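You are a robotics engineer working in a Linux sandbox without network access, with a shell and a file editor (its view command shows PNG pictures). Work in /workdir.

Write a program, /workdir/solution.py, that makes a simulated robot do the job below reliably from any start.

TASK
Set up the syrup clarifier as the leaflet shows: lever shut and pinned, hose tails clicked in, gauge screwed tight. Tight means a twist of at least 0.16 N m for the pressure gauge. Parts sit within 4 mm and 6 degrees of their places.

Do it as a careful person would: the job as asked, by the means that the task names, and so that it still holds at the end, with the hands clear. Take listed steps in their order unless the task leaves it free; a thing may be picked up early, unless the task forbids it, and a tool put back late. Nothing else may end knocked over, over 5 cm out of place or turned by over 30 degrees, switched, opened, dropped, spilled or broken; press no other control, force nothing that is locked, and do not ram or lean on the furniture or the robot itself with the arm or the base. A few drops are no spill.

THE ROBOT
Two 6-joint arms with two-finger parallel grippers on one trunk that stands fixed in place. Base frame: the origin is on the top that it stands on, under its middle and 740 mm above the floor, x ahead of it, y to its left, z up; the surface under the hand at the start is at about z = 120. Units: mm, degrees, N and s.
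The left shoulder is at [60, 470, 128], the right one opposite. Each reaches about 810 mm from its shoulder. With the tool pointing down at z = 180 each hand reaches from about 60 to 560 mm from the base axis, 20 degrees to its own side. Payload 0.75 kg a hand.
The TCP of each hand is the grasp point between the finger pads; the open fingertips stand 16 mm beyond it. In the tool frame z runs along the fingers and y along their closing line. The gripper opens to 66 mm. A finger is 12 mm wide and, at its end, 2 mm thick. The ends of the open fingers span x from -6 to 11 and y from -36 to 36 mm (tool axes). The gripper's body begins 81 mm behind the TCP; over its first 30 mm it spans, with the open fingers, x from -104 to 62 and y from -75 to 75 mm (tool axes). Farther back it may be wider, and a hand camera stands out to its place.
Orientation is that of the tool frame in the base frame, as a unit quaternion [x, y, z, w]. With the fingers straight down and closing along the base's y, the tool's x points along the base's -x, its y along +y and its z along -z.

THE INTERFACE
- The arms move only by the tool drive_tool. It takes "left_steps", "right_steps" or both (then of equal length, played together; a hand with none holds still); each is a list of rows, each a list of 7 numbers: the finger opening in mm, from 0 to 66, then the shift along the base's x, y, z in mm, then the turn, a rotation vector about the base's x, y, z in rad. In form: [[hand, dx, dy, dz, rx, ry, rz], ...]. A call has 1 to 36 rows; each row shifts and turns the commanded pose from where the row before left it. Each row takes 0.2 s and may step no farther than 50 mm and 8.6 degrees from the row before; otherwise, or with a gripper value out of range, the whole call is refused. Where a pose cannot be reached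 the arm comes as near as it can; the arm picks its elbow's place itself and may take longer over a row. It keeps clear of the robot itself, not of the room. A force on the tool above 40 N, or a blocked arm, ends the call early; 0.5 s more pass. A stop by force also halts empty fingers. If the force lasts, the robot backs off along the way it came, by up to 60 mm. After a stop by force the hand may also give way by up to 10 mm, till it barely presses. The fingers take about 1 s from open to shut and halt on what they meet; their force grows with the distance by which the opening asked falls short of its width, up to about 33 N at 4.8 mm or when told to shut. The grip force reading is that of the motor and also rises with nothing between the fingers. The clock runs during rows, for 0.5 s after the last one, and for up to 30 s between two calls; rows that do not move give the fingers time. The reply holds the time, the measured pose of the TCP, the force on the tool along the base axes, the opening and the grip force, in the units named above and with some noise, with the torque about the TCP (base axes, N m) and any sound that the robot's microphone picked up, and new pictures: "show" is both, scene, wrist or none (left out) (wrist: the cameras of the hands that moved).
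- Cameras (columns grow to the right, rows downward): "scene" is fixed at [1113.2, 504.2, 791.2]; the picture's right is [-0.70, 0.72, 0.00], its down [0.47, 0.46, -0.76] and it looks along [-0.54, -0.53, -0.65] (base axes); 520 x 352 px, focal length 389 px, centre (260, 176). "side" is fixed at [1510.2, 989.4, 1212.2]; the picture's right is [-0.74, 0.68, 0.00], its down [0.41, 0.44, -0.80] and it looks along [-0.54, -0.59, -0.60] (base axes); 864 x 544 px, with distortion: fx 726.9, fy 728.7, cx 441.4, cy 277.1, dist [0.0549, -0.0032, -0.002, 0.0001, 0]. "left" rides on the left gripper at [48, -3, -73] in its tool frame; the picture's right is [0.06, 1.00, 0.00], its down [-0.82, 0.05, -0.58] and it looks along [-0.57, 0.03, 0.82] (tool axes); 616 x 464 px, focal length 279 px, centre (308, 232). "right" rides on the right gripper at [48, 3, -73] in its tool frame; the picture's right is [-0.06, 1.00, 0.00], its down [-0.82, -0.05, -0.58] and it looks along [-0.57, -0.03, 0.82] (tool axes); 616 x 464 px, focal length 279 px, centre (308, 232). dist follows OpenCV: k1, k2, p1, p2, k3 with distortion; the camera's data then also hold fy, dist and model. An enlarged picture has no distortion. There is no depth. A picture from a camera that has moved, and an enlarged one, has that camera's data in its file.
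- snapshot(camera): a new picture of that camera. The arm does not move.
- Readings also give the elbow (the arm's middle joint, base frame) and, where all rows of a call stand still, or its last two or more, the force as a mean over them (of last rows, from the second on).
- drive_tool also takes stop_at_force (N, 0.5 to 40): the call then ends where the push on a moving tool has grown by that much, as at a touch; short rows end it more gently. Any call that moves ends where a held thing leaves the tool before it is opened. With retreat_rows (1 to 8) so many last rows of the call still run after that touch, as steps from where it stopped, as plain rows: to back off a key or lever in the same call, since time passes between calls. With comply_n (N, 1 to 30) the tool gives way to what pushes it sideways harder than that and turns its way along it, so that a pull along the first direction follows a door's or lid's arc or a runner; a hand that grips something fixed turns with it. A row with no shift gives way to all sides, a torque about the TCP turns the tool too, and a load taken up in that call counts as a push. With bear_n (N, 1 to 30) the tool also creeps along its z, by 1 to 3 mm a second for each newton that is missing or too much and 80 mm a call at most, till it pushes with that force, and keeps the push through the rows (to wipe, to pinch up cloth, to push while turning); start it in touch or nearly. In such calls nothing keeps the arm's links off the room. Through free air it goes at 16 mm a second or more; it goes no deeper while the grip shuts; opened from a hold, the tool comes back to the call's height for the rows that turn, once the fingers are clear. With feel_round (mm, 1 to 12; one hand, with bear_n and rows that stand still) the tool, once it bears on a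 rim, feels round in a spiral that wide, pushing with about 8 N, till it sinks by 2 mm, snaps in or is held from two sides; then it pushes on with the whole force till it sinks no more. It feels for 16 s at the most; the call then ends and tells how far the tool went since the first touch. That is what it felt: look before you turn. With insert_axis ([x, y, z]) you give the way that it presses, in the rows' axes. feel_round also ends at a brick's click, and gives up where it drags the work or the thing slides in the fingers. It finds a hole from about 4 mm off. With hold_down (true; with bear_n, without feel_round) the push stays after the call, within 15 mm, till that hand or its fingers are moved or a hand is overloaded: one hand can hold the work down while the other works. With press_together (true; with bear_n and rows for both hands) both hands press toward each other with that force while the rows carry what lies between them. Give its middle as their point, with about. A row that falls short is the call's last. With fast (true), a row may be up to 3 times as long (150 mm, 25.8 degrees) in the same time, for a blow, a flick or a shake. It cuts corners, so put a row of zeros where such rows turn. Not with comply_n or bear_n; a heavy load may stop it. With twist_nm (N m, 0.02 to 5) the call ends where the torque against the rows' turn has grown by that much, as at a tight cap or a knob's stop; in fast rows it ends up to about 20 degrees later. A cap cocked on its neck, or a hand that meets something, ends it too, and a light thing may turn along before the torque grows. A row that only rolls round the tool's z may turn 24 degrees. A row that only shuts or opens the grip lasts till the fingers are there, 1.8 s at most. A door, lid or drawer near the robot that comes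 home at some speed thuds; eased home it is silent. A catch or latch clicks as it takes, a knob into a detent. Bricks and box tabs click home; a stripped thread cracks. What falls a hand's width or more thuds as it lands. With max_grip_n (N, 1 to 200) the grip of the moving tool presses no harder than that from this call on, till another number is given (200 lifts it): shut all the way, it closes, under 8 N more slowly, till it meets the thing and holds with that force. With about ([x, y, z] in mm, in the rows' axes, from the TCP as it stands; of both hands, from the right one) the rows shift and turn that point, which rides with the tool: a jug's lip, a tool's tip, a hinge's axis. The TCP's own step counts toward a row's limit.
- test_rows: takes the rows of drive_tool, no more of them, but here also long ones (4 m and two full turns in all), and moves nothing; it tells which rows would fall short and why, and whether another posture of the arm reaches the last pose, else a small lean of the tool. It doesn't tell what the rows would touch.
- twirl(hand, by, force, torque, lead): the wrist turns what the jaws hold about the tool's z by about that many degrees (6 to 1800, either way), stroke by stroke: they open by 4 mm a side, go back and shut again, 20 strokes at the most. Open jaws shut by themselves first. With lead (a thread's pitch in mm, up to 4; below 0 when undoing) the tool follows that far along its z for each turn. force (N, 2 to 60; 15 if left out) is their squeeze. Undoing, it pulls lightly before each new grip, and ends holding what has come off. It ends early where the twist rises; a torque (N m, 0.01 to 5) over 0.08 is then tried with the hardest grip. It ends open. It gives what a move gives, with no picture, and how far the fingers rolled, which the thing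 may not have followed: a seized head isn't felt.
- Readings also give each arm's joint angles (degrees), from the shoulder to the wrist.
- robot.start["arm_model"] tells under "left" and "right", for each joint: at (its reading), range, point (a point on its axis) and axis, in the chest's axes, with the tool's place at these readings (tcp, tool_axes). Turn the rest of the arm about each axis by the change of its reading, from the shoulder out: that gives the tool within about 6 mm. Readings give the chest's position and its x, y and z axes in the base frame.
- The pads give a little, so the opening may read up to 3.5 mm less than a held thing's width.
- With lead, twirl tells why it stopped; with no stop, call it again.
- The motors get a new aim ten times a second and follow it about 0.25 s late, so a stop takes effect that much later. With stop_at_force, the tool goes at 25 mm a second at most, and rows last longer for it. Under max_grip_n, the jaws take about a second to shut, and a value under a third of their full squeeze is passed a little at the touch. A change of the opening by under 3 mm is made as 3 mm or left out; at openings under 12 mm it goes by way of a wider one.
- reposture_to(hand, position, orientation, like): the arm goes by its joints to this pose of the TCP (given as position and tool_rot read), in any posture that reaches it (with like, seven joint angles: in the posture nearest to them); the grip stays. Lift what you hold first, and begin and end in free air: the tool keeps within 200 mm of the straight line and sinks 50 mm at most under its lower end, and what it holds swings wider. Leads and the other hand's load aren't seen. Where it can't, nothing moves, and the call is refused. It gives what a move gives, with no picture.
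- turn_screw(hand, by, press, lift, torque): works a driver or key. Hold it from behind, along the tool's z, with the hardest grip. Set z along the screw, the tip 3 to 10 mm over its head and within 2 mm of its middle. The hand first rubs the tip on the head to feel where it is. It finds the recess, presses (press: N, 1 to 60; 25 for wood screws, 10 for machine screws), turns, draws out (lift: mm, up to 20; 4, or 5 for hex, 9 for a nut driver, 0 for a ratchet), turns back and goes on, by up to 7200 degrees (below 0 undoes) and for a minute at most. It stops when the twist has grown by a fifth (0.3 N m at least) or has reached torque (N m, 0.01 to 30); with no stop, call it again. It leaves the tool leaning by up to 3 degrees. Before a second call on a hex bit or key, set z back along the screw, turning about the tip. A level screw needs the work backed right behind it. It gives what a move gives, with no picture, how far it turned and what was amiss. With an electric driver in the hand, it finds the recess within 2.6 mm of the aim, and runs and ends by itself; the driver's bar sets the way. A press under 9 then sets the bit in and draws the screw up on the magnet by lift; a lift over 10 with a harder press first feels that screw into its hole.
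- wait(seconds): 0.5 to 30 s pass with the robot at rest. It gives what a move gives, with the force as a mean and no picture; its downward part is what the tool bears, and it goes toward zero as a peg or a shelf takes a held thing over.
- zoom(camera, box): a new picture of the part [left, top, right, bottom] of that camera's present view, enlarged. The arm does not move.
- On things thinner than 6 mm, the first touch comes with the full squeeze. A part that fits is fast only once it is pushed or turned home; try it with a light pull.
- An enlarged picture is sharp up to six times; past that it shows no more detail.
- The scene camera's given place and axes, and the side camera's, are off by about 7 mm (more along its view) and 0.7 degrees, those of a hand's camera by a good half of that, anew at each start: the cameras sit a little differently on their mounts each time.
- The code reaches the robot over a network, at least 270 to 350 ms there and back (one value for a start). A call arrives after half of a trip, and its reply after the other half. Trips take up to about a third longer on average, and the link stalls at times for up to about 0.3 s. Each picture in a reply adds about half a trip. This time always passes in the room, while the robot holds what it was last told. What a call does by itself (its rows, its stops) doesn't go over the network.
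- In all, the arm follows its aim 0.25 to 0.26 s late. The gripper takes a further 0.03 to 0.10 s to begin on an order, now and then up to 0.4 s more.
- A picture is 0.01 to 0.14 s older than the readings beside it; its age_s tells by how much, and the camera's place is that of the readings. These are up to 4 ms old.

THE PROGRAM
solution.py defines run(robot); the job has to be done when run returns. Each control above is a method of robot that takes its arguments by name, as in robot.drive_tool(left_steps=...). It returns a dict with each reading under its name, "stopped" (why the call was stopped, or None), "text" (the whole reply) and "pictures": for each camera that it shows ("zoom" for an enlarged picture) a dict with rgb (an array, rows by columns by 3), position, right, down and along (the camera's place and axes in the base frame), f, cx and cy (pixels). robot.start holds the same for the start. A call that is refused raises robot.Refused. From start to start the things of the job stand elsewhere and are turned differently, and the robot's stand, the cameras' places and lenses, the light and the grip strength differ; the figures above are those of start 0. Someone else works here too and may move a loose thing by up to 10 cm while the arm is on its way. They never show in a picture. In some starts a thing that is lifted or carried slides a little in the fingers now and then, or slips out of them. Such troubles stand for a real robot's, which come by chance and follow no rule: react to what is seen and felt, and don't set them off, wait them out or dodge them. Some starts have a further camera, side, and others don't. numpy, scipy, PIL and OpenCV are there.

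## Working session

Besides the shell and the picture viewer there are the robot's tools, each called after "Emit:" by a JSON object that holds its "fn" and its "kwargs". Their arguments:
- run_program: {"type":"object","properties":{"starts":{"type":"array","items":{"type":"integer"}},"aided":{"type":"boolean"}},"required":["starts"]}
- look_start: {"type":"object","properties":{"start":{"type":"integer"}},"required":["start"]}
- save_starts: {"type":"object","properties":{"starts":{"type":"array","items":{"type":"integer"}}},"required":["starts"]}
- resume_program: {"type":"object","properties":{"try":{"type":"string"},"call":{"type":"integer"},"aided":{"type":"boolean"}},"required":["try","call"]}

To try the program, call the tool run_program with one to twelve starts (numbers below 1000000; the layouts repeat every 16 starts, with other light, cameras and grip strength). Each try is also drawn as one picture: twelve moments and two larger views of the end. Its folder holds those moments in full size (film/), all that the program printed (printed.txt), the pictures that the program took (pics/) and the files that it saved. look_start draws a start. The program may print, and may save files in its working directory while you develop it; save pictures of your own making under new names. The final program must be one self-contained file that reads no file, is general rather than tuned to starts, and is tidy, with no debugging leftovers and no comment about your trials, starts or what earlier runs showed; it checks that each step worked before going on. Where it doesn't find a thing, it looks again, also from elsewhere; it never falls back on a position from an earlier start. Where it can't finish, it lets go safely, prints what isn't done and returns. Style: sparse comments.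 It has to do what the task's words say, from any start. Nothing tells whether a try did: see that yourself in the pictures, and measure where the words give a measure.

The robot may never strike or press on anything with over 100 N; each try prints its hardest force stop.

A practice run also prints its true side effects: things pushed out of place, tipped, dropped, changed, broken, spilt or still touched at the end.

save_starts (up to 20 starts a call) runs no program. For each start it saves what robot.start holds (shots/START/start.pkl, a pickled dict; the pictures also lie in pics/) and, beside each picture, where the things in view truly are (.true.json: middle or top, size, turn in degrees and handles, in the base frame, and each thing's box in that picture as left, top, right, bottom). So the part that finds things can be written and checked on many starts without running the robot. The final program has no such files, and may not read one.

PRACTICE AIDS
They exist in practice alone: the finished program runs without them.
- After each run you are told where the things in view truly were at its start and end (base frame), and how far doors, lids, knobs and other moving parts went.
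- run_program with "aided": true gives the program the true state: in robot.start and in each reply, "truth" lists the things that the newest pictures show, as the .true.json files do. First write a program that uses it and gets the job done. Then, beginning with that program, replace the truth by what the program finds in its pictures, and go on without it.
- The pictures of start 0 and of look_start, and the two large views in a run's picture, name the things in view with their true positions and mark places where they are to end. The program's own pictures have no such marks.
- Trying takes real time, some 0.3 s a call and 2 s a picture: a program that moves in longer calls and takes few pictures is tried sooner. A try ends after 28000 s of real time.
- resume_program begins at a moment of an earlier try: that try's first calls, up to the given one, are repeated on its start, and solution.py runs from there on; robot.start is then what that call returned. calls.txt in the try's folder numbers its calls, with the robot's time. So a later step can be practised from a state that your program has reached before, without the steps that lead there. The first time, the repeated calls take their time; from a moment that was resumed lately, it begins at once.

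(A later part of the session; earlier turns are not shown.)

```bash
cd /workdir; cat src/g_pan.py src/h_plates.py src/j_lever.py
```

```text
# ---------------------------------------------------------------- the drip pan

TAB_GRIPS = [(abs(tilt - 35) / 200 + roll / 900, at(0, -76.7, 27) @ leaning(azimuth, tilt, roll) @ at(z=-8))
             for azimuth in (0, 180) for tilt in range(0, 66, 5) for roll in (0, 180)]
WALL_GRIPS = [(0.6 + abs(y + 10) / 100 + tilt / 200 + roll / 900,
               at(x, y, 3.5 + 8.5 * np.sin(np.radians(tilt)) * (0.2 if roll else 1)) @ leaning(azimuth, tilt, roll) @ at(z=-16))
              for x in (-32.7, 32.7) for y in (-45, -10, 25) for azimuth in (-90, 90) for tilt in range(0, 51, 10) for roll in (0, 180)]


def pan_at(cell, x, y, z, yaw=0):
    """The pan's pose with the middle of its nose at this point of the press."""
    return cell.frame('press') @ at(x, y, z) @ rz(yaw) @ at(y=-75.4)


def pan_routes(cell):
    """Ways in over the guide's rim; a pan that is part way in already only needs their end."""
    nose = apply(inv(cell.frame('press')) @ cell.where('pan'), (0, 75.4, 0))
    first = 2 if 10 < nose[0] < 75 and -90 < nose[1] < 70 else 0
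    return [((10 - end) / 60 + yaw / 300 + (turned + 45) / 50,
             [pan_at(cell, *point) for point in ((42, -92, 125, yaw), (42, -92, 24, yaw), (40, turned, 22), (37, end, 20), (36.6, end, 6.5))[first:]])
            for yaw in (15, 30, 45) for turned in (-45, -30) for end in (10, 0, -10, -20)]


def pan_places(cell):
    """Routes that lay the pan out of the press's way, turned so that the left hand can take its tab from the side, best first."""
    wanted = [G @ at(z=z) for _, G in TAB_GRIPS if -0.84 < G[0, 2] < -0.7 and G[2, 0] < 0 for z in (0, -45)]
    routes = resting_places(cell, 'pan', [rz(yaw) for yaw in range(135, 226, 15)])
    return sorted(((max(strain('left', route[-1] @ G) for G in wanted), route) for route in routes), key=lambda r: r[0])[:25]


def stage_pan(cell):
    if not set_aside(cell, 'pan', TAB_GRIPS + WALL_GRIPS, pan_places(cell), 2):
        raise Trouble('the left hand finds no grip on the pan')


def lay_pan(cell, G, route):
    """Sets the pan down with its nose in the guide, while the right hand's camera watches."""
    arm, P = cell.left, cell.frame('press')
    avoid = [(shape, Y @ U) for Y in route for shape, U in ((cell.hand(12), G), (PAN, at()))]
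    route = [inv(P) @ Y for Y in route]
    cell.watch(cell.right, apply(P, [(38, y, 25) for y in (-150, -110, -70, -30, 0)]), 280, P[:3, :3] @ (0.15, 0, -1), avoid, 35)
    take(cell, arm, 'pan', G, 2.6)
    spot(cell, 'pan', [cell.picture('left')], LOOSE_SPREAD)
    if len(route) > 3:
        cell.travel(arm, tool_for(cell, 'pan', cell.frame('press') @ route.pop(0)))
    for Y in route:
        view = cell.look('right', 'press')
        spot(cell, 'pan', [view], spread_of(1.5, 1.5, 1.5, 2.5, 1, 1))
        shot(f'laypan{cell.robot.n}', view, cell.things(), 1)
        T = tool_for(cell, 'pan', cell.frame('press') @ Y)
        stopped = arm.move(T, 6)
        miss = arm.settle(T, within=1.5, tries=2)
        trace('   lay', miss, untwist(inv(cell.frame('press') @ Y) @ cell.where('pan')), arm.force)
        if stopped or miss > 8:
            raise Trouble('the pan caught on its way in')
    let_go(cell, arm, 12, 'press')
    cell.park(cell.right)


def see_pan(cell):
    """The pan's pose against its place in the press."""
    P = cell.frame('press')
    cell.watch(cell.left, apply(cell.where('pan'), [(0, -77, 30), (0, -40, 10)]), 220, P[:3, :3] @ (-0.5, 0.5, -1))
    view = cell.look('left', 'press')
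    if not spot(cell, 'pan', [view], spread_of(2, 3, 1, 2, 1, 2)):
        seek(cell, 'pan')
    shot(f'seepan{cell.robot.n}', view, cell.things(), 1)
    trace('pan at', untwist(inv(cell.frame('press') @ PAN_HOME) @ cell.where('pan')))
    return inv(cell.frame('press') @ PAN_HOME) @ cell.where('pan')


def choose_push(cell, y):
    """A finger's stance behind the tab and the opening that let it push the pan farthest from y. Gives them and that end."""
    arm, home, obstacles, options = cell.left, cell.frame('press') @ PAN_HOME, cell.obstacles(cell.left, 'pan'), []
    for azimuth, tilt, roll in itertools.product(range(150, 211, 10), range(20, 71, 10), (0, 20, -20, 40, -45, -90)):
        for opening in (0, 66) if roll > -45 else (0,):
            G = at(0, -78, 18) @ leaning(azimuth, tilt, roll) @ at(-3.5, opening / 2, -16)
            if strain('left', home @ at(y=y - 18) @ G) < 1:
                back = next(d for d in itertools.count() if clearance(cell.hand(opening), at(y=-d, z=200) @ G, [(PAN, at(z=200))], 1) > 0)
                G = at(y=0.5 - back) @ G
                options.append((max(strain('left', home @ at(y=v) @ G) for v in (0, y - 12)) + back / 30, G, opening))
    for end in np.arange(0, y + 1, -12):
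        for cost, G, opening in sorted(options, key=lambda o: o[0]):
            if cost < 1.5 and all(cell.room(arm, home @ at(y=v) @ G, obstacles, opening, 5) > 4 for v in (end + 2, (end + y) / 2, y - 12)):
                trace('push', G[:3, 3], G[:3, 2], cost, opening, end)
                return G, opening, end
    raise Trouble('the left hand finds no room to push the pan')


def push_pan(cell, y):
    """A finger pushes the tab toward the back stop."""
    arm, home = cell.left, cell.frame('press') @ PAN_HOME
    G, opening, end = choose_push(cell, y)
    start = home @ at(y=y - 12) @ G
    cell.travel(arm, start @ at(z=-45), opening)
    arm.move(start, 8)
    arm.settle(start, within=1.5, tries=2)
    arm.move(home @ at(y=end + 1) @ G, 4)
    arm.trim = arm.trim + arm.lead(4 * home[:3, 1])
    cell.drive({arm: [arm.aim] * 2})
    trace('pushed', apply(inv(home), arm.pose[:3, 3]) - G[:3, 3])
    cell.put('pan', 'press', home @ at(y=min(0, apply(inv(home), arm.pose[:3, 3])[1] - G[1, 3])))
    arm.trim = np.zeros(6)
    arm.move(home @ at(y=end - 14) @ G, 7)
    arm.move(home @ at(y=end - 14) @ G @ at(z=-45), 10)


def slide_pan(cell):
    for _ in range(7):
        if cell.parts['pan'][1] == 'press':
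            X = see_pan(cell)
        else:
            seek(cell, 'pan')
            X = inv(cell.frame('press') @ PAN_HOME) @ cell.where('pan')
        in_guide = abs(apply(X, (0, 75, 0))[0]) < 7 and X[1, 3] > -100 and abs(yaw_of(X)) < 12
        if in_guide and X[1, 3] > -2.5 and tilt_of(X) < 3.5:
            return cell.put('pan', 'press', cell.frame('press') @ PAN_HOME)
        routes = pan_routes(cell)
        found = None if in_guide and tilt_of(X) < 3.5 else plan(cell, cell.left, 'pan', TAB_GRIPS, lambda G: routes, 12)
        if found:
            lay_pan(cell, *found)
        elif in_guide:
            push_pan(cell, X[1, 3])
        else:
            stage_pan(cell)
    raise Trouble('the pan does not go home')


# ---------------------------------------------------------------- the plates

CAM_FACE = 86.7


def plate_grips(tab):
    return [(tilt / 70, at(0, tab - 4, 8.5) @ leaning(-90, tilt) @ at(-3.5, 0, -16)) for tilt in np.arange(15, 63, 2.5)]


def hung(cell, x, z=0.0):
    """A plate's pose so high above its place at x; higher up it leans toward the right arm, which eases the reach."""
    lean = np.interp(z, (26, 88, 120), (0, 8, 14))
    return cell.frame('press') @ at(x, max(0, z - 95), 101) @ rx(-lean) @ at(z=PRESS_TOP + z - 101)


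def hanging(cell):
    """The plates in the press, from the head on."""
    names = [name for name, (shape, carrier, _) in cell.parts.items() if carrier == 'press' and shape in PLATES.values()]
    return sorted(names, key=lambda name: cell.parts[name][2][0, 3])


def close_up(cell):
    """Notes that the plates in the press are now face to face. Gives the length of the stack."""
    filled = 0
    for name in hanging(cell):
        half = cell.parts[name][0].high[0]
        cell.put(name, 'press', hung(cell, filled + half))
        filled += 2 * half
    return filled


def watch_stack(cell):
    P = cell.frame('press')
    avoid = [(Shape([box(-40, 130, -80, 200, 100, 420)], 20), P)]
    cell.watch(cell.left, apply(P, [(50, -50, 250), (50, 50, 250), (50, 0, 150), (0, 0, 135)]), 290, P[:3, :3] @ (-1, 0, -0.6), avoid)


def entry_for(cell, half):
    """Where a plate can go down behind the others, and where these end."""
    end = max([0] + [cell.parts[n][2][0, 3] + cell.parts[n][0].high[0] for n in hanging(cell)])
    return min(end + half + 12, (end + CAM_FACE) / 2), end


def shove(cell, name, z):
    """Pushes the stack up to the head with the plate in the hand."""
    arm = cell.right
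    X = hung(cell, close_up(cell) + cell.parts[name][0].high[0], z)
    arm.move(tool_for(cell, name, X), 3)
    trim, arm.trim = arm.trim, arm.trim + arm.lead(-3 * X[:3, 0])
    cell.drive({arm: [arm.aim] * 2})
    trace('  shoved', untwist(inv(X) @ cell.where(name)), arm.force)
    arm.trim = trim
    arm.move(tool_for(cell, name, X @ at(3)), 3)


def hang_plate(cell, name):
    """Lowers the plate in the right hand between the rails, closes up the stack with it, and hangs it as near as the fingers allow."""
    arm, half = cell.right, cell.parts[name][0].high[0]
    go = lambda x, z, step: arm.move(tool_for(cell, name, hung(cell, x, z)), step)
    cell.travel(arm, tool_for(cell, name, hung(cell, entry_for(cell, half)[0], 135)))
    for _ in range(3):
        x, end = entry_for(cell, half)
        view = cell.look('left', 'press')
        spot(cell, name, [view], spread_of(0.7, 2, 2, 3, 0.5, 0.5))
        shot(f'{name}a{cell.robot.n}', view, cell.things())
        go(x, 126, 5)
        arm.settle(tool_for(cell, name, hung(cell, x, 126)), apply(cell.parts[name][2], (0, 0, -100)), 1.2, 2)
        if lower(cell, arm, [hung(cell, x, z) for z in (95, 88, 57, 26)], 14) < 7:
            if hanging(cell):
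                shove(cell, name, 26)
            obstacles, nearest, farthest = cell.obstacles(arm), close_up(cell) + half + 2, CAM_FACE - half - 2
            places = sorted(itertools.product(np.arange(min(nearest, farthest - 1), farthest), (1, 4, 7)), key=lambda p: p[0] + 2 * p[1])
            free = lambda x, z: clearance(cell.hand(2 * half + 3), tool_for(cell, name, hung(cell, x, z)), obstacles, 1) > 0
            first, z = next((p for p in places if free(*p)), places[-1])
            for x in np.minimum(first + np.array([0, 3, 6]), farthest):
                go(x, 26, 4)
                short = lower(cell, arm, [hung(cell, x, z - 2)], 8)
                trace('hung', name, x, z, short, untwist(inv(hung(cell, x)) @ cell.where(name)))
                if short < 6:
                    return let_go(cell, arm, 2 * half + 5, 'press', hung(cell, x))
        arm.trim = np.zeros(6)
        for z in (88, 95, 135):
            go(x, z, 10)
    raise Trouble(f'the {name} does not go between the rails')


def choose_plate(cell, kind):
    """The next plate of that kind, and a grip on it; one that has left the rack comes first."""
    half, tab, _ = PLATE_KINDS[kind]
    names = [n for n, (_, carrier, _) in cell.parts.items() if n.startswith(kind) and carrier != 'press']
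    name, x = names[-1 if kind == 'pad' else 0], entry_for(cell, half)[0]
    if cell.parts[name][1] != 'rack':
        seek_plate(cell, name)
    route = [at(z=115) @ cell.where(name)] + [hung(cell, x, z) for z in (135, 95, 57, 30)]
    cramp = lambda G: 1 - cell.right.elbow_room(hung(cell, x) @ G, [(LEAFLET, cell.where('leaflet'))], 14) / 14
    found = plan(cell, cell.right, name, plate_grips(tab), lambda G: [(cramp(G), route)], 2 * half + 6, 0.5)
    if not found:
        raise Trouble(f'the right hand finds no grip on the {name}')
    return name, found[0]


def seek_plate(cell, name):
    last, slot = cell.where(name), cell.frame('rack') @ rack_slot(int(name[-1]))
    cell.put(name, 'lost')
    for T in (last, slot):
        cell.watch(cell.right, apply(T, [(0, 0, 0), (0, 0, 20)]), 240, (0.3, 0.3, -1))
        view = cell.picture('right')
        cell.put(name, None, T)
        shot(f'seek{name}{cell.robot.n}', view, cell.things(), 1)
        if cell.refit(name, [view], spread_of(6, 4, 4, 4, 4, 4), wide=True) > 0.5:
            return
        cell.put(name, 'lost')
    raise Trouble(f'the {name} is not to be found')


def stack_plates(cell):
    arm = cell.right
    watch_stack(cell)
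    for kind in STACK[len(hanging(cell)):]:
        name, G = choose_plate(cell, kind)
        take(cell, arm, name, G, 2 * PLATE_KINDS[kind][0])
        arm.move(at(z=100) @ forward('right', arm.aim), 16)
        hang_plate(cell, name)
        view = cell.look('left', 'press')
        expect(cell, name, [view], spread_of(2, 1.5, 0.7, 0.5, 1.5, 1))
        shot(f'{name}b{cell.robot.n}', view, cell.things())
        X = inv(hung(cell, 0)) @ cell.where(name)
        if X[2, 3] > 3 or tilt_of(X) > 7:
            cell.put(name, None)
            raise Trouble(f'the {name} does not hang on the rails')
    cell.park(arm)


# ---------------------------------------------------------------- the lever


def lever_at(cell, angle):
    return cell.frame('press') @ at(*PIVOT) @ rz(angle)


def see_lever(cell):
    """The lever's angle, as the left hand's camera finds it."""
    for direction in ((0.2, -0.2, -1), (0.6, -0.1, -1)):
        marks = apply(cell.frame('press'), [(105, 0, 139), (105, -70, 139), (170, 0, 139)])
        cell.watch(cell.left, marks, 210, direction)
        view = cell.look('left', 'press')
        red, top = colour_score(view.image, 'red'), [(x, y, 139) for x in range(0, 70, 5) for y in (-7, 0, 7)]
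        redness = lambda a: cv2.remap(red, view.project(apply(lever_at(cell, a), top))[None].astype(np.float32), None, cv2.INTER_LINEAR).mean()
        cell.put('lever', 'press', lever_at(cell, max(np.arange(LEVER_SHUT - 3, LEVER_OPEN + 3), key=redness)))
        if cell.observe(view, 'press') and cell.refit('lever', [view], spread_of(0.4, 0.4, 0.4, 0.05, 0.05, 4)) > 0.4:
            angle = yaw_of(cell.parts['lever'][2])
            cell.put('lever', 'press', lever_at(cell, angle))
            shot(f'lever{angle:.0f}', view, cell.things(), 1)
            return angle
    raise Trouble('the lever is not to be seen')


KNOB_GRIPS = [(tilt / 150, at(KNOB, 0, 156) @ leaning(azimuth, tilt, roll) @ at(z=-4))
              for tilt in range(5, 76, 10) for azimuth in range(0, 360, 15) for roll in (0, 180)]
RESTS = {'left': [(130, -30, 127.8), (130, -41, 127.8)], 'right': [(-16, 0, 129.4), (-16, 20, 129.4), (-45, 0, 129.4)]}


def choose_rest(cell, arm, hands):
    """The pose in which the shut fingers best hold the press down, clear of the other hand's poses, or None."""
    P, obstacles, options = cell.frame('press'), cell.things(), []
    for point, aside, tilt, roll in itertools.product(RESTS[arm.side], range(-60, 61, 20), range(0, 46, 5), (0, 45, -45, 90, -90)):
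        point = apply(P, point) + (0, 0, 5 * np.sin(np.radians(tilt)))
        T = at(*point) @ leaning(arm.radial(point) + aside, tilt, roll) @ at(-3.5, 0, -16)
        effort = max(strain(arm.side, at(z=z) @ T) for z in (0, 40))
        if effort < 0.9:
            options.append((effort + tilt / 40 + abs(aside) / 200 + abs(roll) / 400, inv(P) @ T))
    free = lambda T: cell.room(arm, T, hands, 0, 15) >= 15 and cell.room(arm, at(z=8) @ T, obstacles, 0, 4) >= 4
    return next((B for _, B in sorted(options, key=lambda o: o[0]) if free(P @ B) and free(at(z=40) @ P @ B)), None)


def choose_swing(cell, arm, helper, angle, end):
    arc = [lever_at(cell, a) for a in np.linspace(angle, end, 5)]
    for G, _ in itertools.islice(plans(cell, arm, 'lever', KNOB_GRIPS, lambda G: [(0, arc)], 36, 2.5), 4):
        B = choose_rest(cell, helper, [(cell.hand(22), X @ G) for X in arc[::2]])
        if B is not None:
            return G, B
    raise Trouble(f'the {arm.side} hand finds no grip on the lever')


def swing_lever(cell, arm, helper, angle, end, stride, most):
    """One hand holds the press down; the other turns the lever, pushing harder where it sticks."""
    cell.park(helper)
    G, B = choose_swing(cell, arm, helper, angle, end)
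    trace('rest', B[:3, 3], B[:3, 2])
    cell.travel(arm, cell.where('lever') @ G @ at(z=-45), 44)
    arm.move(cell.where('lever') @ G, 7)
    arm.grip(0)
    cell.travel(helper, at(z=40) @ cell.frame('press') @ B, 0)
    helper.move(at(z=-3) @ cell.frame('press') @ B, 7)
    knob, force, held = apply(inv(G), (KNOB, 0, 156)), 0, helper.joints
    while arm.width > 15 and force <= most and angle > end + 4:
        target = max(angle - stride, end)
        push = -force * lever_at(cell, (angle + target) / 2)[:3, 1]
        arm.trim, helper.trim = arm.lead(push, knob), helper.lead(-0.4 * push - (0, 0, min(16 + force, 28)))
        cell.drive({helper: [held] * 2})
        stopped = cell.drive({arm: [inverse(arm.side, lever_at(cell, a) @ G) for a in np.linspace(angle, target, 5)[1:]]})
        last, angle = angle, bearing(apply(inv(lever_at(cell, 0)) @ arm.pose, knob))
        trace('lever', target, angle, force, 'F', arm.force @ lever_at(cell, angle)[:3, :3], helper.force @ lever_at(cell, angle)[:3, :3], apply(inv(lever_at(cell, angle)) @ arm.pose, knob), helper.pose[:3, 3] - forward(helper.side, held)[:3, 3], arm.width)
        if stopped or norm(helper.pose[:3, 3] - forward(helper.side, held)[:3, 3]) > 12:
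            break
        force = force + 3 if last - angle < 4 else max(0, force + min(0, angle - target - 2))
    cell.relax(arm, helper)
    cell.put('lever', 'press', lever_at(cell, angle))
    helper.move(at(z=45) @ helper.pose)
    cell.park(helper)
    let_go(cell, arm, 44)
    cell.park(cell.right)


def shut_lever(cell):
    for attempt in range(5):
        angle = see_lever(cell)
        trace('lever at', angle, place_of(cell.frame('press')))
        if angle < LEVER_SHUT + 2.2:
            return close_up(cell)
        if angle > LEVER_OPEN - 6:
            swing_lever(cell, cell.right, cell.left, angle, angle - 18, 2, 30)
        else:
            swing_lever(cell, cell.left, cell.right, angle, LEVER_SHUT - 7, 12, 3 + 3 * attempt)
    raise Trouble('the lever does not shut')
```

```bash
cd /workdir; cat src/k_plugs.py src/m_job.py src/z_trace.py
```

```text
# ---------------------------------------------------------------- pin, tails and gauge


def round_grips(height, depth, tilts, spins=range(0, 360, 10), best=25):
    """Grips across a part's axis, with the fingers' ends so deep beyond it."""
    return [(abs(tilt - best) / 100 + roll / 900, at(z=height) @ leaning(spin, tilt, roll) @ at(-3.5, 0, depth - 16))
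            for tilt in tilts for spin in spins for roll in (0, 180)]


def holds_on(name, tilts, best):
    """The ways to hold a small part, best first: grips, thickness and spare opening."""
    if name == 'gauge':
        by_faces = round_grips(DIAL - 4, 9, tilts, (0, 180), best) + round_grips(DIAL + 3, 9, tilts, (0, 180), best)
        return [(by_faces, 19.6, 10), (round_grips(DIAL, 6, tilts, (90, 270), best), 41.8, 10)]
    thick, height = (16.2, 8.5) if name == 'pin' else (19, 10.5)
    return [(round_grips(height, depth, tilts, best=best), thick, spare) for depth, spare in ((4, 10), (2, 6))]


def seat_routes(cell, name, mouth):
    """For a grip, the ways of the part down into a mouth on the press, turned so that the left hand reaches and sees it."""
    S, view = cell.frame('press') @ mouth, View('left', cell.robot.start['pictures']['left'])
    rim, press = apply(S, rod(0, 0, 10, 0, 0.5).high[::3]), [(cell.whole('press'), cell.frame('press'))]

    def routes(G):
        for aside in range(-45, 46, 15):
            Y = S @ rz(cell.left.radial(S[:3, 3]) + aside - bearing((S @ G)[:3, 2]))
            view.pose = cell.eye(cell.left, at(z=8 - cell.parts[name][0].low[2]) @ Y @ G)
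            yield abs(aside) / 120 + 0.8 * (1 - view.shows(rim, press).mean()), [at(z=45) @ Y, Y]
    return routes


def see_mouth(cell, view, seat):
    """The seat's pose in one view: first by the whole press, then by the edges round the mouth alone. None if it isn't seen."""
    S, others = cell.frame('press') @ seat, cell.things('press')
    whole = Shape(moved(inv(seat), cell.whole('press').pieces))
    spread = spread_of(3, 3, 3, 0.5, 0.5, 0.5)
    U, _, share = best_fit(whole, [S] + align(whole, S, view, spread, others), [view], spread, others, (12, 8, 5, 4, 3))
    mouth = Shape(moved(inv(seat), PRESS.pieces + moved(cell.parts['lever'][2], LEVER.pieces)), 0.8).within(24)
    ray = inv(U)[:3] @ view.pose[:, 3]
    spread = spread_of(1.5, 1.5, 1.5, 0.05, 0.05, 0.05)
    spread[:3, :3] -= 2 * np.outer(ray, ray) / (ray @ ray)
    others = [(shape, U @ inv(S) @ T) for shape, T in cell.things('lever', 'left', 'right') if shape is not PRESS] + cell.things('press')
    V, _, near = best_fit(mouth, [U] + align(mouth, U, view, spread, others, 14), [view], spread, others, (8, 6, 4, 3))
    trace('   seat', view.camera, share, untwist(inv(S) @ U), near, untwist(inv(U) @ V)[:3])
    return V if near > 0.45 else U if share > 0.45 else None


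def sight(cell, name, seat):
    """Looks at a part and its seat with both hands' cameras. Gives the seat's pose as the left hand sees it."""
    middle = (apply(cell.frame('press') @ seat, (0, 0, -8)) + apply(cell.where(name), cell.parts[name][0].middle)) / 2
    views, seats = [], []
    for camera in SHOULDERS:
        view = cell.picture(camera, middle, 60)
        S = see_mouth(cell, view, seat)
        if S is not None:
            seats.append(S)
            shift = seats[0] @ inv(S)
            view.pose, view.hands = shift @ view.pose, [(hand, shift @ T) for hand, T in view.hands]
            views.append(view)
    if not views:
        raise Trouble('the press is not where it was')
    shape, T, others = cell.parts[name][0], cell.where(name), cell.things(name)
    pinch = cell.left.pose @ at(*PINCH) if cell.left.load else T @ rz(cell.left.radial(T[:3, 3]) - yaw_of(T))
    turns = [pinch @ ry(a) @ inv(pinch) @ T for a in range(-16, 17, 4)]
    spread = pivoted(spread_of(1.5, 1.5, 1.5, 3, 3, 3), apply(inv(T), pinch[:3, 3]))
    U, _, share = best_fit(shape, [T] + slide(shape, turns, views, 7, 0.5, others)[:4], views, spread, others)
    trace('refit', name, share, untwist(inv(T) @ U))
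    if share > 0.4:
        cell.put(name, cell.parts[name][1], U)
    for view in views:
        shot(f'{name}{cell.robot.n}{view.camera}', view, cell.things(), 1)
    return seats[0]


def tip_of(cell, name, S):
    return apply(inv(S) @ cell.where(name), (0, 0, cell.parts[name][0].low[2]))


def feel_in(cell, name, S):
    """Lowers the part lightly while steering its tip onto the seat's axis; where it meets the rim, it circles. Gives whether it went in."""
    arm, length = cell.left, -cell.parts[name][0].low[2]
    offset, tip, stalls = np.zeros(2), tip_of(cell, name, S), 0
    z = tip[2]
    while tip[2] > min(6 - length, -3.5):
        if stalls > 22:
            return False
        wanted = np.clip(0.2 * (stalls - 5), 0, 2.6) * rz(50 * stalls)[:2, 0]
        offset = np.clip(offset + 0.5 * (wanted - tip[:2]), -4.5, 4.5)
        z = max(z - (1.5 if tip[2] > -2 else 2.5), tip[2] - 9)
        if arm.move(tool_for(cell, name, S @ at(*offset, z + length)), 2):
            return False
        last, tip = tip, tip_of(cell, name, S)
        stalls += last[2] - tip[2] < 0.4
        trace('     feel', stalls, tip, offset, z, arm.force)
    return True


def lower_into(cell, name, seat):
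    """Brings the part in the left hand down into its seat. Gives the seat's pose as that hand sees it."""
    arm, length = cell.left, -cell.parts[name][0].low[2]
    above = lambda S, z: tool_for(cell, name, S @ at(z=length + z))
    cell.travel(arm, above(cell.frame('press') @ seat, 25))
    for _ in range(4):
        cell.look('right', 'press')
        S, cell.sounds = cell.frame('press') @ seat, []
        for height in (11, 5):
            arm.move(above(S, height), 3)
            S = sight(cell, name, seat)
            trace('  tip', tip_of(cell, name, S), tilt_of(inv(S) @ cell.where(name)))
        if feel_in(cell, name, S):
            S = sight(cell, name, seat)
            tip = tip_of(cell, name, S)
            trace('  in', tip, tilt_of(inv(S) @ cell.where(name)))
            if tip[2] < -2 and norm(tip[:2]) < 3.5:
                return S
        arm.move(above(S, 25), 5)
    raise Trouble(f'the {name} does not go into its seat')


def press_home(cell, name, S, forces):
    """Pushes the part straight down its seat, ever harder, till it clicks."""
    arm, aside = cell.left, np.zeros(3)
    arm.move(tool_for(cell, name, S @ at(*tip_of(cell, name, S)[:2])), 2)
    for force in forces:
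        if 'snap' in cell.sounds:
            break
        arm.trim = arm.lead(aside - (0, 0, force), cell.parts[name][2][:3, 3])
        stopped = cell.drive({arm: [arm.aim] * 2})
        trace('  push', force, untwist(inv(S) @ cell.where(name)), arm.force, cell.sounds)
        aside += 0.6 * arm.force * (1, 1, 0)
        if stopped:
            break


def watch_seat(cell, G, seat):
    T = cell.frame('press') @ seat
    across = rz(cell.left.radial(T[:3, 3]) + 90)[:3, 0] - (0, 0, 0.6)
    avoid = [(cell.hand(30), at(z=z) @ T @ G) for z in (0, 40, 80)]
    cell.watch(cell.right, apply(T, [(0, 0, 0), (0, 0, 10), (0, 0, 20)]), 220, across, avoid)


def roll_out(cell, name):
    """Two fingertips on top of a part that lies against something draw it a little way into the open."""
    arm, X, radius = cell.left, cell.where(name), cell.parts[name][0].high[0]
    middle, across = apply(X, head_of(cell.parts[name][0])[1]), rz(bearing(X[:3, 2]) + 90)[:3, 0]
    room = lambda v: min(shape.distance(apply(inv(T), [middle + v]))[0] for shape, T in cell.things(name))
    shift = at(*max((8 * across, -8 * across), key=room))
    grips = round_grips(head_of(cell.parts[name][0])[1][2], -0.67 * radius, range(40, 141, 10), best=90)
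    found = plan(cell, arm, name, [(cost + 6 * (X @ G)[2, 2], G) for cost, G in grips], lambda G: [(0, [shift @ X])], 1.5 * radius, 0.5)
    if not found:
        raise Trouble(f'the left hand finds no grip on the {name}')
    T = approach(cell, arm, name, found[0], 1.5 * radius)
    for goal in (at(z=-2.5) @ T, at(z=-2.5) @ shift @ T, at(z=5) @ shift @ T):
        arm.move(goal, 2)
        trace('   roll', arm.pose[:3, 3] - T[:3, 3], arm.force)
    arm.move(shift @ T @ at(z=-45))
    cell.put(name, None, shift @ X)


def lying_places(cell, name):
    """Routes that lay a small part down near the left arm, its tip pointing away from it, best first."""
    turns = [rz(yaw) @ ry(-90) @ rz(spin) for yaw in (-30, 0, 30) for spin in range(0, 360, 90 if name == 'gauge' else 15)]
    stances = [at(z=-apply(U, cell.parts[name][0].skin)[:, 2].min()) @ U for U in turns]

    def cost(Y):
        return abs(norm(Y[:2, 3] - SHOULDERS['left'][:2]) - 480) / 200 + max(0, 160 - norm(Y[:3, 3] - cell.where('pan')[:3, 3])) / 100

    return sorted(((cost(route[-1]), route) for route in resting_places(cell, name, stances)), key=lambda r: r[0])[:144]


def stage_small(cell, name):
    """Lays a small part down where it is easy to take; one that is too hemmed in is only given more room."""
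    routes = lying_places(cell, name)
    if not any(set_aside(cell, name, grips, routes, *sizes) for grips, *sizes in holds_on(name, range(40, 141, 10), 90)):
        roll_out(cell, name)


def choose_plug(cell, name, mouth):
    """A grip in which the part can go straight into its seat, with that seat, the thickness and the spare opening; or None."""
    for grips, thick, spare in holds_on(name, range(10, 81, 10), 25)[:None if name == 'gauge' else 1]:
        found = plan(cell, cell.left, name, grips, seat_routes(cell, name, mouth), thick + spare, 0.5)
        if found:
            return found[0], inv(cell.frame('press')) @ found[1][-1], thick, spare
    return None


def plug(cell, name, mouth):
    """Takes a part and lowers it into its seat. Gives the seat on the press and its pose as the left hand sees it."""
    cell.park(cell.right)
    for _ in range(5):
        if cell.parts[name][1] not in ('tray', 'press'):
            seek(cell, name)
        if cell.parts[name][1] == 'tray' and not choose_plug(cell, name, mouth):
            bring_press(cell, REACH_FOR_PLUGS, PLUG_YAWS)
        found = choose_plug(cell, name, mouth)
        if found:
            G, seat, thick, spare = found
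            watch_seat(cell, G, seat)
            take(cell, cell.left, name, G, thick, spare)
            return seat, lower_into(cell, name, seat)
        stage_small(cell, name)
    raise Trouble(f'the left hand finds no grip on the {name}')


def release(cell, name, seat):
    """Lets go of a seated part, and makes sure that it stands straight in its seat. Gives how proud it stands."""
    cell.relax(cell.left, weight=3)
    let_go(cell, cell.left, cell.left.width + 13, 'press', cell.frame('press') @ seat)
    X = inv(sight(cell, name, seat)) @ cell.where(name)
    trace('seated', name, untwist(X), cell.sounds)
    cell.put(name, 'press', cell.frame('press') @ seat @ X)
    if norm(X[:2, 3]) > 3 or tilt_of(X) > 7:
        cell.put(name, None)
        raise Trouble(f'the {name} is not in its seat')
    cell.put(name, 'press', cell.frame('press') @ seat @ at(z=max(0, X[2, 3])) @ rz(yaw_of(X)))
    return X[2, 3]


def fit_pin(cell):
    seat, S = plug(cell, 'pin', at(*apply(cell.parts['lever'][2], (36.2, 0, 139))))
    press_home(cell, 'pin', S, (4, 8))
    if release(cell, 'pin', seat) > 1.5:
        raise Trouble('the pin is not home')


def fit_tail(cell, colour):
    seat, S = plug(cell, colour, at(*SOCKETS[colour], SOCKET_TOP))
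    press_home(cell, colour, S, (6, 11, 16, 20, 24, 28, 31, 34))
    proud = release(cell, colour, seat)
    if proud > {'snap': 1.5, 'pop': -1}.get(cell.sounds[-1] if cell.sounds else None, 0.4):
        raise Trouble(f'the {colour} tail has not clicked in')


def fit_gauge(cell):
    seat, S = plug(cell, 'gauge', at(*PORT, PORT_TOP))
    press_home(cell, 'gauge', S, (3, 6))
    if release(cell, 'gauge', seat) > 4.8:
        raise Trouble('the gauge is not in the port')


def choose_sweep(cell):
    """The right hand's poses on the gauge, by their azimuth on the press, with the range through which it can turn clockwise."""
    obstacles, azimuths, options = cell.obstacles(cell.right, 'gauge'), np.arange(360, -360, -10), []
    for tilt, roll in itertools.product(range(10, 56, 5), (0, 180)):
        def pose(a, tilt=tilt, roll=roll):
            return cell.frame('press') @ at(*PORT, PORT_TOP + 2 + DIAL) @ leaning(a, tilt, roll) @ at(z=-2)

        efforts = np.array([max(strain('right', pose(a) @ at(z=z)) for z in (0, -40)) for a in azimuths[:36]] * 2)
        options += [(efforts[i:i + 10].max() + tilt / 60, pose, azimuths[i]) for i in range(36) if efforts[i:i + 10].max() < 1]
    for _, pose, first in sorted(options, key=lambda o: o[0]):
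        if all(cell.room(cell.right, pose(a), obstacles, 58, 4) > 3 for a in range(first, first - 91, -15)):
            return pose, first, first - 90
    raise Trouble('the right hand finds no grip on the gauge')


def stroke(cell, pose, azimuth, end):
    """Shuts on the gauge, turns it on clockwise and opens. Gives whether it has come up tight."""
    arm, torque, tight = cell.right, 0, False
    felt = lambda: azimuth + yaw_of(arm.pose @ inv(pose(azimuth)))
    if arm.grip(0) < 15:
        arm.grip(58)
        raise Trouble('the fingers missed the gauge')
    start = felt()
    while azimuth > end and not tight:
        way = np.linspace(azimuth, max(end, azimuth - (1.5 if torque > 0.18 else 15)), 4)[1:]
        stopped = cell.drive({arm: [inverse('right', pose(a)) for a in way]})
        azimuth, torque = way[-1], cell.readings['right_moment'][2]
        tight = torque > 0.42 and felt() - azimuth > 1
        trace('   turn', azimuth, felt(), np.array(cell.readings['right_moment']), arm.force, arm.width, cell.sounds)
        if stopped:
            break
    cell.put('gauge', 'press', cell.where('gauge') @ rz(felt() - start))
    if torque > 0.18:
        cell.relax(arm)
    arm.grip(58)
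    return tight


def tighten_gauge(cell):
    arm, tight = cell.right, False
    cell.park(cell.left)
    pose, first, end = choose_sweep(cell)
    square = lambda: first - (first + 5 - yaw_of(cell.parts['gauge'][2])) % 90 + 5
    for _ in range(8):
        cell.travel(arm, pose(square()) @ at(z=-45), 58)
        expect(cell, 'gauge', [cell.look('right', 'press')], spread_of(0.5, 0.5, 1.5, 1, 1, 5))
        X = cell.parts['gauge'][2]
        trace('gauge', untwist(inv(at(*PORT, PORT_TOP)) @ X), tight)
        if tight and X[2, 3] < PORT_TOP + 2:
            return cell.park(arm)
        cell.put('gauge', 'press', cell.frame('press') @ at(*PORT, X[2, 3]) @ rz(yaw_of(X)))
        arm.move(pose(square()), 7)
        arm.settle(pose(square()), (0, 0, 0), within=1.0, tries=2)
        for turn_no in range(4):
            if turn_no:
                cell.drive({arm: [inverse('right', pose(a)) for a in np.linspace(end, square(), 13)[1:]]})
            tight = stroke(cell, pose, square(), end)
            if tight:
                break
        let_go(cell, arm, 58)
    raise Trouble('the gauge does not come up tight')


# ---------------------------------------------------------------- the job


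def clear_table(cell):
    """Finds the pin so as not to knock it away, and takes the pan out of the press's way."""
    seek(cell, 'pan')
    if cell.parts['pin'][1] == 'lost':
        with contextlib.suppress(Trouble):
            seek(cell, 'pin')
    stage_pan(cell)


def place_press(cell):
    way = press_way(cell, best_place(cell, REACH_FOR_STACK, STACK_YAWS))
    lane = Shape([box(-110, 190, -100, 90, -30, 150), box(-20, 170, -270, -100, -30, 150)], 10)
    for _ in range(3):
        if cell.parts['pin'][1] is None and any(lane.distance(apply(inv(press_at(*p)) @ cell.where('pin'), [(0, 0, 0)])) < 20 for p in way[::3]):
            seek(cell, 'pin')
            stage_small(cell, 'pin')
    cell.park(cell.left)
    bring_press(cell, REACH_FOR_STACK, STACK_YAWS)


def lowest_place(cell, name):
    """The pose on the free table in which the left hand, as it holds the part, can set it down lowest."""
    arm, (shape, _, U), options = cell.left, cell.parts[name], []
    for aside, tilt, roll in itertools.product(range(-90, 91, 15), range(0, 71, 10), range(0, 360, 45)):
        turned = leaning(aside, tilt, roll) @ U
        turned = at(*-apply(turned, shape.middle)[:2], -apply(turned, shape.skin)[:, 2].min()) @ turned
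        options.append((apply(turned, shape.middle)[2] + tilt / 30, turned))
    for _, turned in sorted(options, key=lambda o: o[0]):
        if clearance(cell.hand(arm.width + 10), turned @ inv(U), [], 1) > 0:
            for above, Y in resting_places(cell, name, [turned]):
                if max(strain('left', X @ inv(U)) for X in (above, Y)) < 1 and cell.room(arm, at(z=5) @ Y @ inv(U), cell.obstacles(arm), limit=4) > 3:
                    return Y
    raise Trouble(f'there is no place for the {name}')


def put_down(cell, arm):
    """Gets rid of what the hand holds: a plate goes back into the rack, other parts onto the free table."""
    name = arm.load
    if arm is cell.right:
        Y, lift, carrier = cell.frame('rack') @ rack_slot(int(name[-1])), 125, 'rack'
        arm.move(at(z=max(30, 265 - cell.where(name)[2, 3])) @ arm.pose)
    else:
        Y, lift, carrier = lowest_place(cell, name), 45, None
        arm.move(at(z=15 if name == 'pan' else 35) @ arm.pose)
        if name == 'pan' and cell.room(arm, at(z=90) @ arm.pose, cell.obstacles(arm), limit=1) < 0:
            arm.move(at(*cell.frame('press')[:3, 1] * -110) @ arm.pose)
    cell.travel(arm, tool_for(cell, name, at(z=lift) @ Y))
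    lower(cell, arm, [at(z=-1) @ Y], 8)
    let_go(cell, arm, arm.width + 10, carrier, Y)


def withdraw(cell):
    """Frees both hands and takes them out of the way."""
    for arm in sorted((cell.left, cell.right), key=lambda arm: bool(arm.load)):
        for _ in range(3):
            with contextlib.suppress(Trouble, cell.robot.Refused):
                cell.relax(arm)
                if arm.load:
                    put_down(cell, arm)
                elif cell.room(arm, arm.pose, cell.obstacles(arm), arm.width) < 15:
                    let_go(cell, arm, min(66, arm.width + 10))
                cell.park(arm)
                break
        if arm.load:
            let_go(cell, arm, min(66, arm.width + 10), 'lost')


STEPS = [('finding the press, the rack and the tray', Cell.survey, 3),
         ('clearing the table', clear_table, 5),
         ('bringing the press within reach', place_press, 4),
         ('sliding the drip pan in', slide_pan, 6),
         ('hanging the plates', stack_plates, 8),
         ('shutting the lever', shut_lever, 3),
         ('pinning the lever', fit_pin, 6),
         ('clicking the red tail in', lambda cell: fit_tail(cell, 'red'), 6),
         ('clicking the blue tail in', lambda cell: fit_tail(cell, 'blue'), 6),
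         ('setting the gauge in', fit_gauge, 6),
         ('screwing the gauge tight', tighten_gauge, 3)]


def attempt(cell, what, step, tries):
    for again in range(tries):
        try:
            for name in REGIONS if again and step is not Cell.survey else ():
                with contextlib.suppress(Trouble):
                    cell.relocate(name)
            step(cell)
            return True
        except Exception as trouble:
            print(f'While {what}: {trouble}.')
            trace('TROUBLE', what, repr(trouble), cell.robot.n, '' if isinstance(trouble, Trouble) else __import__('traceback').format_exc())
            withdraw(cell)
    return False


def work(cell, first=0):
    for i, (what, step, tries) in list(enumerate(STEPS))[first:]:
        if not attempt(cell, what, step, tries):
            print('Not done:', '; '.join(what for what, _, _ in STEPS[i:]))
            return
        trace('DONE', i, what, cell.robot.n, cell.readings['t'])
        CHECKPOINT[0](cell, str(i))
    withdraw(cell)


def run(robot):
    work(Cell(robot))


TRACE = [None]
CHECKPOINT = [None]


def trace(*items):
    with np.printoptions(suppress=True, precision=2, linewidth=200):
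        print(*(round(i, 2) if isinstance(i, float) else i for i in items), file=TRACE[0] or open('trace.txt', 'a'))


def shot(name, view, items, k=1.5):
    im = cv2.resize(view.rgb, None, fx=k, fy=k, interpolation=cv2.INTER_CUBIC)
    for j, (m, T) in enumerate(items):
        i, u, n = view.outline(m, T, items[:j] + items[j + 1:])
        for a, b in zip(u, n):
            a = (a + .5) * k - .5
            t = np.array([b[1], -b[0]]) * 0.8
            cv2.line(im, tuple(((a - t) * 16).astype(int)), tuple(((a + t) * 16).astype(int)), (255, 0, 255), 1, cv2.LINE_AA, 4)
    cv2.imwrite(name.replace(' ', '_') + '.png', im[..., ::-1])
```

```bash
cd /workdir/dev; cat harness.py t38.py t42.py t25.py truth.py final.py; cat t52.py
```

```text
import pickle, copy, traceback, time, os
import lib
from lib import *
class Spy:
    """Counts calls, logs them, and remembers the last truth."""
    def __init__(s,robot,n=0):
        s._r=robot; s.start=robot.start; s.Refused=robot.Refused; s.n=n; s.log=[]; s.cell=None; s.truth={}; s.verbose=False; s.pics=[]
    def __getattr__(s,name):
        f=getattr(s._r,name)
        def g(**k):
            r=f(**k); s.n+=1
            for t in r.get('truth',[]) or []: s.truth[t['name']]=t
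            c=s.cell
            if r.get('stopped') or s.verbose: trace('   call',s.n,name,{a:b for a,b in k.items() if 'steps' not in a},r['text'][:600].replace('\n',' | ') if s.verbose else r['stopped'])
            for l in r['text'].split('\n'):
                if (':' not in l and name not in('zoom','snapshot')) or 'sound' in l or 'heard' in l or 'slip' in l or 'slid' in l: trace('   call',s.n,'SAYS',l)
            if c and 't' in r:
                s.log.append(dict(n=s.n,name=name,k={a:b for a,b in k.items() if 'steps' not in a},sides=[h for h in SHOULDERS if h+'_steps' in k],r={a:b for a,b in r.items() if a not in('pictures','truth')},
                   **{h:dict(cmd=getattr(c,h).command.copy(),play=getattr(c,h).play.copy(),aim=getattr(c,h).aim.copy(),trim=getattr(c,h).trim.copy()) for h in SHOULDERS}))
            return r
        return g
def save(cell,name):
    r=cell.robot; sh=cell.shapes; cell.robot=None; cell.shapes={}
    pickle.dump((cell,r.n,r.start),open(f'ck_{name}.pkl','wb')); cell.robot=r; cell.shapes=sh
    trace('CHECKPOINT',name,'call',r.n,'t',cell.readings['t'])
def begin(robot,path=None,cls=None):
    cls=cls or getattr(lib,'Job',Cell)
    if path:
        cell,n,start=pickle.load(open(path,'rb')); spy=Spy(robot,n); spy.start=start; cell.robot=spy; cell.__class__=cls; cell.sounds=[]
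        for a in (cell.left,cell.right): a.adrift=getattr(a,'adrift',False); a.held=getattr(a,'held',0)
        for k,(sh,c,T) in cell.parts.items():
            new={'press':PRESS,'rack':RACK,'tray':TRAY,'lever':LEVER,'gauge':GAUGE,'leaflet':LEAFLET,'pin':PIN,'pan':getattr(lib,'PAN',None),**TAILS}.get(k) or PLATES[k.split()[0]]
            cell.parts[k]=(new,c,T)
    else:
        spy=Spy(robot); cell=cls(spy)
    spy.cell=cell; lib.CHECKPOINT[0]=save
    old=cell.picture
    return cell
def finish(cell):
    pickle.dump(cell.robot.log,open('log.pkl','wb'))
def overlay(view,items,k=2,col=(255,0,255)):
    im=cv2.resize(view.rgb,None,fx=k,fy=k,interpolation=cv2.INTER_CUBIC)
    for j,(m,T) in enumerate(items):
        i,u,n=view.outline(m,T,items[:j]+items[j+1:])
        for a,b in zip(u,n):
            a=(a+.5)*k-.5; t=np.array([b[1],-b[0]])*1.2
            cv2.line(im,tuple(((a-t)*16).astype(int)),tuple(((a+t)*16).astype(int)),col,1,cv2.LINE_AA,4)
    return im
def shot(name,view,items,k=1.5):
    cv2.imwrite(name+'.png',overlay(view,items,k)[...,::-1])
from t25 import *
import io
def ready(s):
    c,D=load(s); lib.TRACE[0]=io.StringIO(); c.sounds=[]
    for a in (c.left,c.right):
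        T=PARKED[a.side]; c.readings[a.side+'_position']=T[:3,3]; c.readings[a.side+'_tool_rot']=Rotation.from_matrix(T[:3,:3]).as_quat(); a.halt(); a.load=None; a.opening=66
    c.parts['pin']=(PIN,None,pickle.load(open(f'/workdir/dev/pin{s}.pkl','rb'))); c.parts['pan']=(PAN,'press',PAN_HOME)
    for i,kind in enumerate(RACKED): c.parts[f'{kind} {i}']=(PLATES[kind],'rack',rack_slot(i))
    goal=best_place(c,REACH_FOR_STACK,range(100,131,3)); c.calibration.loosen('press',0,0,press_at(*goal))
    for kind in STACK:
        name=[n for n,(_,k,_) in c.parts.items() if n.startswith(kind) and k=='rack'][-1 if kind=='pad' else 0]
        c.put(name,'press',hung(c,close_up(c)+PLATE_KINDS[kind][0]))
    c.put('lever','press',lever_at(c,-90))
    return c,D
if __name__=='__main__':
  for s in map(int,sys.argv[1:]):
    c,D=ready(s); X=c.where('pin'); t=time.time()
    U=inv(c.frame('tray'))@X
    f=plan(c,c.left,'pin',PIN_GRIPS,seat_routes(c,at(*PIN_HOLE,139)),24,0.5)
    print(s,'in tray',apply(U,(0,0,8.5)).round(),'axis',U[:3,2].round(1),'vs radial',round(wrap(bearing(-X[:3,2])-c.left.radial(X[:3,3]))),'err',(apply(X,(0,0,-3))-D['truth']['lock pin']['centre']).round(),lib.TRACE[0].getvalue().split('plan pin')[-1][:40] if f else 'NONE',round(time.time()-t,1),flush=True)
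from t38 import *
for s in map(int,sys.argv[1:]):
    c,D=ready(s); c.parts['tray']=(TRAY,'tray',at()); c.shapes={}; out=[place_of(c.frame('press')).round()]
    c.put('lever','press',lever_at(c,30))
    for arm,helper,a,b in ((c.right,c.left,30,12),(c.left,c.right,16,-97)):
        try: G,B=choose_swing(c,arm,helper,a,b); out.append(f'{180-tilt_of(G):.0f}/{180-tilt_of(B):.0f}')
        except Trouble as e: out.append('NOLEVER')
    c.put('lever','press',lever_at(c,-90))
    c.put('pin',None,lying_places(c,'pin')[0][1][-1])
    for name,mouth in (('pin',at(*PIN_HOLE,139)),('red',at(*SOCKETS['red'],142)),('blue',at(*SOCKETS['blue'],142)),('gauge',at(*PORT,139.7))):
        lib.TRACE[0]=io.StringIO(); f=choose_plug(c,name,mouth)
        if not f and name!='pin':
            goal=best_place(c,REACH_FOR_PLUGS,range(70,131,3)); way=press_way(c,goal); out.append(f'MOVE {goal}')
            try: h,n=choose_handles(c,way); out.append(f'{n}/{len(way)} {[g[:3,3].round() for g,_ in h.values()]}')
            except Trouble: out.append('NOHOLD')
            c.calibration.loosen('press',0,0,press_at(*goal)); f=choose_plug(c,name,mouth)
        out.append(name+' '+(lib.TRACE[0].getvalue().split('plan '+name)[-1].split()[0]+f' {180-tilt_of(f[0]):.0f}' if f else 'NONE'))
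        c.put(name,'press',c.frame('press')@mouth)
    try: pose,a,b=choose_sweep(c); out.append(f'sweep {180-tilt_of(pose(a)):.0f} {max(strain("right",pose(x)) for x in range(b,a+1,10)):.1f}')
    except Trouble: out.append('NOSWEEP')
    print(s,*out,sep=' | ',flush=True)
from truth import *
def load(s):
    d=glob.glob(f'/workdir/runs/02[67]_start{s}')[0]
    D=pickle.load(open(d+'/views.pkl','rb')); c=pickle.load(open(d+'/ck_survey.pkl','rb'))[0]
    c.calibration=pickle.load(open(f'/workdir/dev/cal{s}.pkl','rb')); c.sounds=[]
    c.parts['gauge']=(GAUGE,)+c.parts['gauge'][1:]
    for v in D['survey']+[D['scene']]+D.get('pan',[])+D.get('pin',[]):
        v.image=cv2.GaussianBlur(v.rgb.astype(np.float32),(0,0),0.7); v.image*=np.clip(120/v.image.mean(),0.8,2.0); c.replace(v)
    return c,D
if __name__=='__main__':
    for key in ('scene','pin'):
        ims=[]
        for s in range(16):
            c,D=load(s); v=D[key] if key=='scene' else D.get(key,[D['scene']])[0]
            im=cv2.resize(v.rgb,(480,325 if key=='scene' else 360),interpolation=cv2.INTER_AREA).copy(); cv2.putText(im,str(s),(5,25),0,0.9,(255,255,0),2); ims.append(im)
            if key=='pin': print(s,[(D['truth'][k]['centre'],D['truth'][k]['tilt'],D['truth'][k]['foot_top_z']) for k in('drip pan','lock pin') if k in D['truth']])
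        cv2.imwrite(f'/workdir/pics/{key}.png',np.vstack([np.hstack(ims[i:i+4]) for i in range(0,16,4)])[...,::-1])
import sys,json,glob; sys.path.insert(0,'/workdir/dev')
from harness import *
from mont import mont
lib.TRACE[0]=sys.stdout
np.set_printoptions(suppress=True,precision=2,linewidth=200)
def truth(s):
    d={}
    for f in sorted(glob.glob(f'/workdir/shots/{s}/pics/*.true.json')):
        j=json.load(open(f)); j=j if isinstance(j,list) else j.get('things',j)
        for t in j: d.setdefault(t['name'],t)
    return d
def start(s): return pickle.load(open(f'/workdir/shots/{s}/start.pkl','rb'))
if __name__=='__main__':
    for s in range(16):
        d=truth(s); print(s,{k:(v['centre'],v.get('yaw')) for k,v in d.items() if 'clarifier' in k or 'tray' in k or 'stand' in k}); 
    print(sorted({k for s in range(16) for k in truth(s)}))
    print(truth(5)['clarifier leaflet'],truth(5)['lock pin'],truth(5)['syrup clarifier'])
def offline(s,cls=Cell):
    L=pickle.load(open('/workdir/dev/layouts.pkl','rb'))[s]
    class R: pass
    R.start=start(s); c=cls(R)
    for k in REGIONS: c.calibration.loosen(k,0,0,L[k])
    c.parts['leaflet']=(LEAFLET,None,L['leaflet'])
    for a in (c.left,c.right):
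        T=PARKED[a.side]; c.readings[a.side+'_position']=T[:3,3]; c.readings[a.side+'_tool_rot']=Rotation.from_matrix(T[:3,:3]).as_quat(); a.halt()
    return c
"""Builds the self-contained solution from src, without the development aids."""
import ast, glob, sys, re
s=''.join(open(f).read() for f in sorted(glob.glob('/workdir/src/*.py')) if 'z_trace' not in f)
lines=s.split('\n'); drop=set()
def dev(n):
    if isinstance(n,ast.Expr) and isinstance(n.value,ast.Call):
        f=n.value.func
        return (isinstance(f,ast.Name) and f.id in('trace','shot')) or (isinstance(f,ast.Subscript) and getattr(f.value,'id','')=='CHECKPOINT')
    if isinstance(n,(ast.For,ast.If)) and not n.orelse: return all(dev(b) for b in n.body)
    return False
for n in ast.walk(ast.parse(s)):
    if isinstance(n,ast.stmt) and dev(n): drop|=set(range(n.lineno-1,n.end_lineno))
out='\n'.join(l for i,l in enumerate(lines) if i not in drop and not l.endswith('# dev')).rstrip()+'\n'
out=out.replace('def work(cell, first=0):','def work(cell):').replace('list(enumerate(STEPS))[first:]','enumerate(STEPS)')
ast.parse(out)
assert not re.search(r'\b(trace|shot|CHECKPOINT|truth)\b|robot\.n\b|__import__',out), re.findall(r'.*\b(?:trace|shot|CHECKPOINT|truth)\b.*',out)
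open(sys.argv[1] if len(sys.argv)>1 else '/workdir/solution.py','w').write(out); print(len(out.split('\n')),'lines')
from replay import *
import re
S=pickle.load(open('/tmp/sightings.pkl','rb')); starts=list(map(int,sys.argv[2:])); out=[]; last=None
for s,name,n,ck in S:
    if s not in starts or (s==51 and name=='red'): continue
    if last!=(s,name):
        r=Run(f'035_start{s}'); c=r.cell(ck); c.shapes={}; lastn=-99; last=(s,name); print('==',s,name)
        seat={'pin':at(*apply(c.parts['lever'][2],(36.2,0,139))),'red':at(*SOCKETS['red'],SOCKET_TOP),'blue':at(*SOCKETS['blue'],SOCKET_TOP),'gauge':at(*PORT,PORT_TOP)}[name]
    r.at(c,n); shape=c.parts[name][0]; L=-shape.low[2]; P=c.frame('press'); held=c.left.width<shape.high[1]*2+3
    if held and (n-lastn>25 or c.parts[name][1]!='left'):
        X=P@seat@at(z=L+9); X=X@rz(bearing(c.left.pose[:3,1])-90-yaw_of(X)); c.put(name,'left',X)
    elif not held:
        X=P@seat; c.put(name,'press',X@rz(yaw_of(c.where(name))-yaw_of(X)))
    lastn=n; q=[r.view(c,m) for m in r.before(n,2)]; views=list(q)
    c.picture=lambda *a: q.pop(0); lib.TRACE[0]=t=io.StringIO(); lib.shot=lambda *a: None; t0=time.time()
    try: Sx=sight(c,name,seat)
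    except Trouble as e: print(n,e,t.getvalue().replace('\n',' | ')); continue
    X=inv(Sx)@c.where(name); tip=apply(X,(0,0,-L)); tool=apply(inv(P@seat),c.left.pose[:3,3])
    tx=t.getvalue(); seats=re.findall(r'seat (\w)\w+ ([\d.]+) \[.*?\] ([\d.]+) (\[.*?\])',tx)
    print(n,'H' if held else 'FREE','tip',tip.round(1),'tip-tool',(tip-tool).round(1),f'tilt {tilt_of(X):.1f}',*[f'{a} {b} {d}' for a,b,d,e in seats],'part',*re.findall(r'refit \w+ ([\d.]+)',tx),f'{time.time()-t0:.1f}s',flush=True)
    out.append(dict(s=s,name=name,n=n,held=held,X=c.where(name),S=Sx,seat=seat,views=views if len(out)%3==0 or not held else None,others=[(sh,Sx@inv(P@seat)@T) for sh,T in c.things(name)]))
    if out[-1]['views']:
        for v in views: v.image=v.image.astype(np.uint8)
pickle.dump(out,open(f'/tmp/sight{sys.argv[1]}.pkl','wb'))
```

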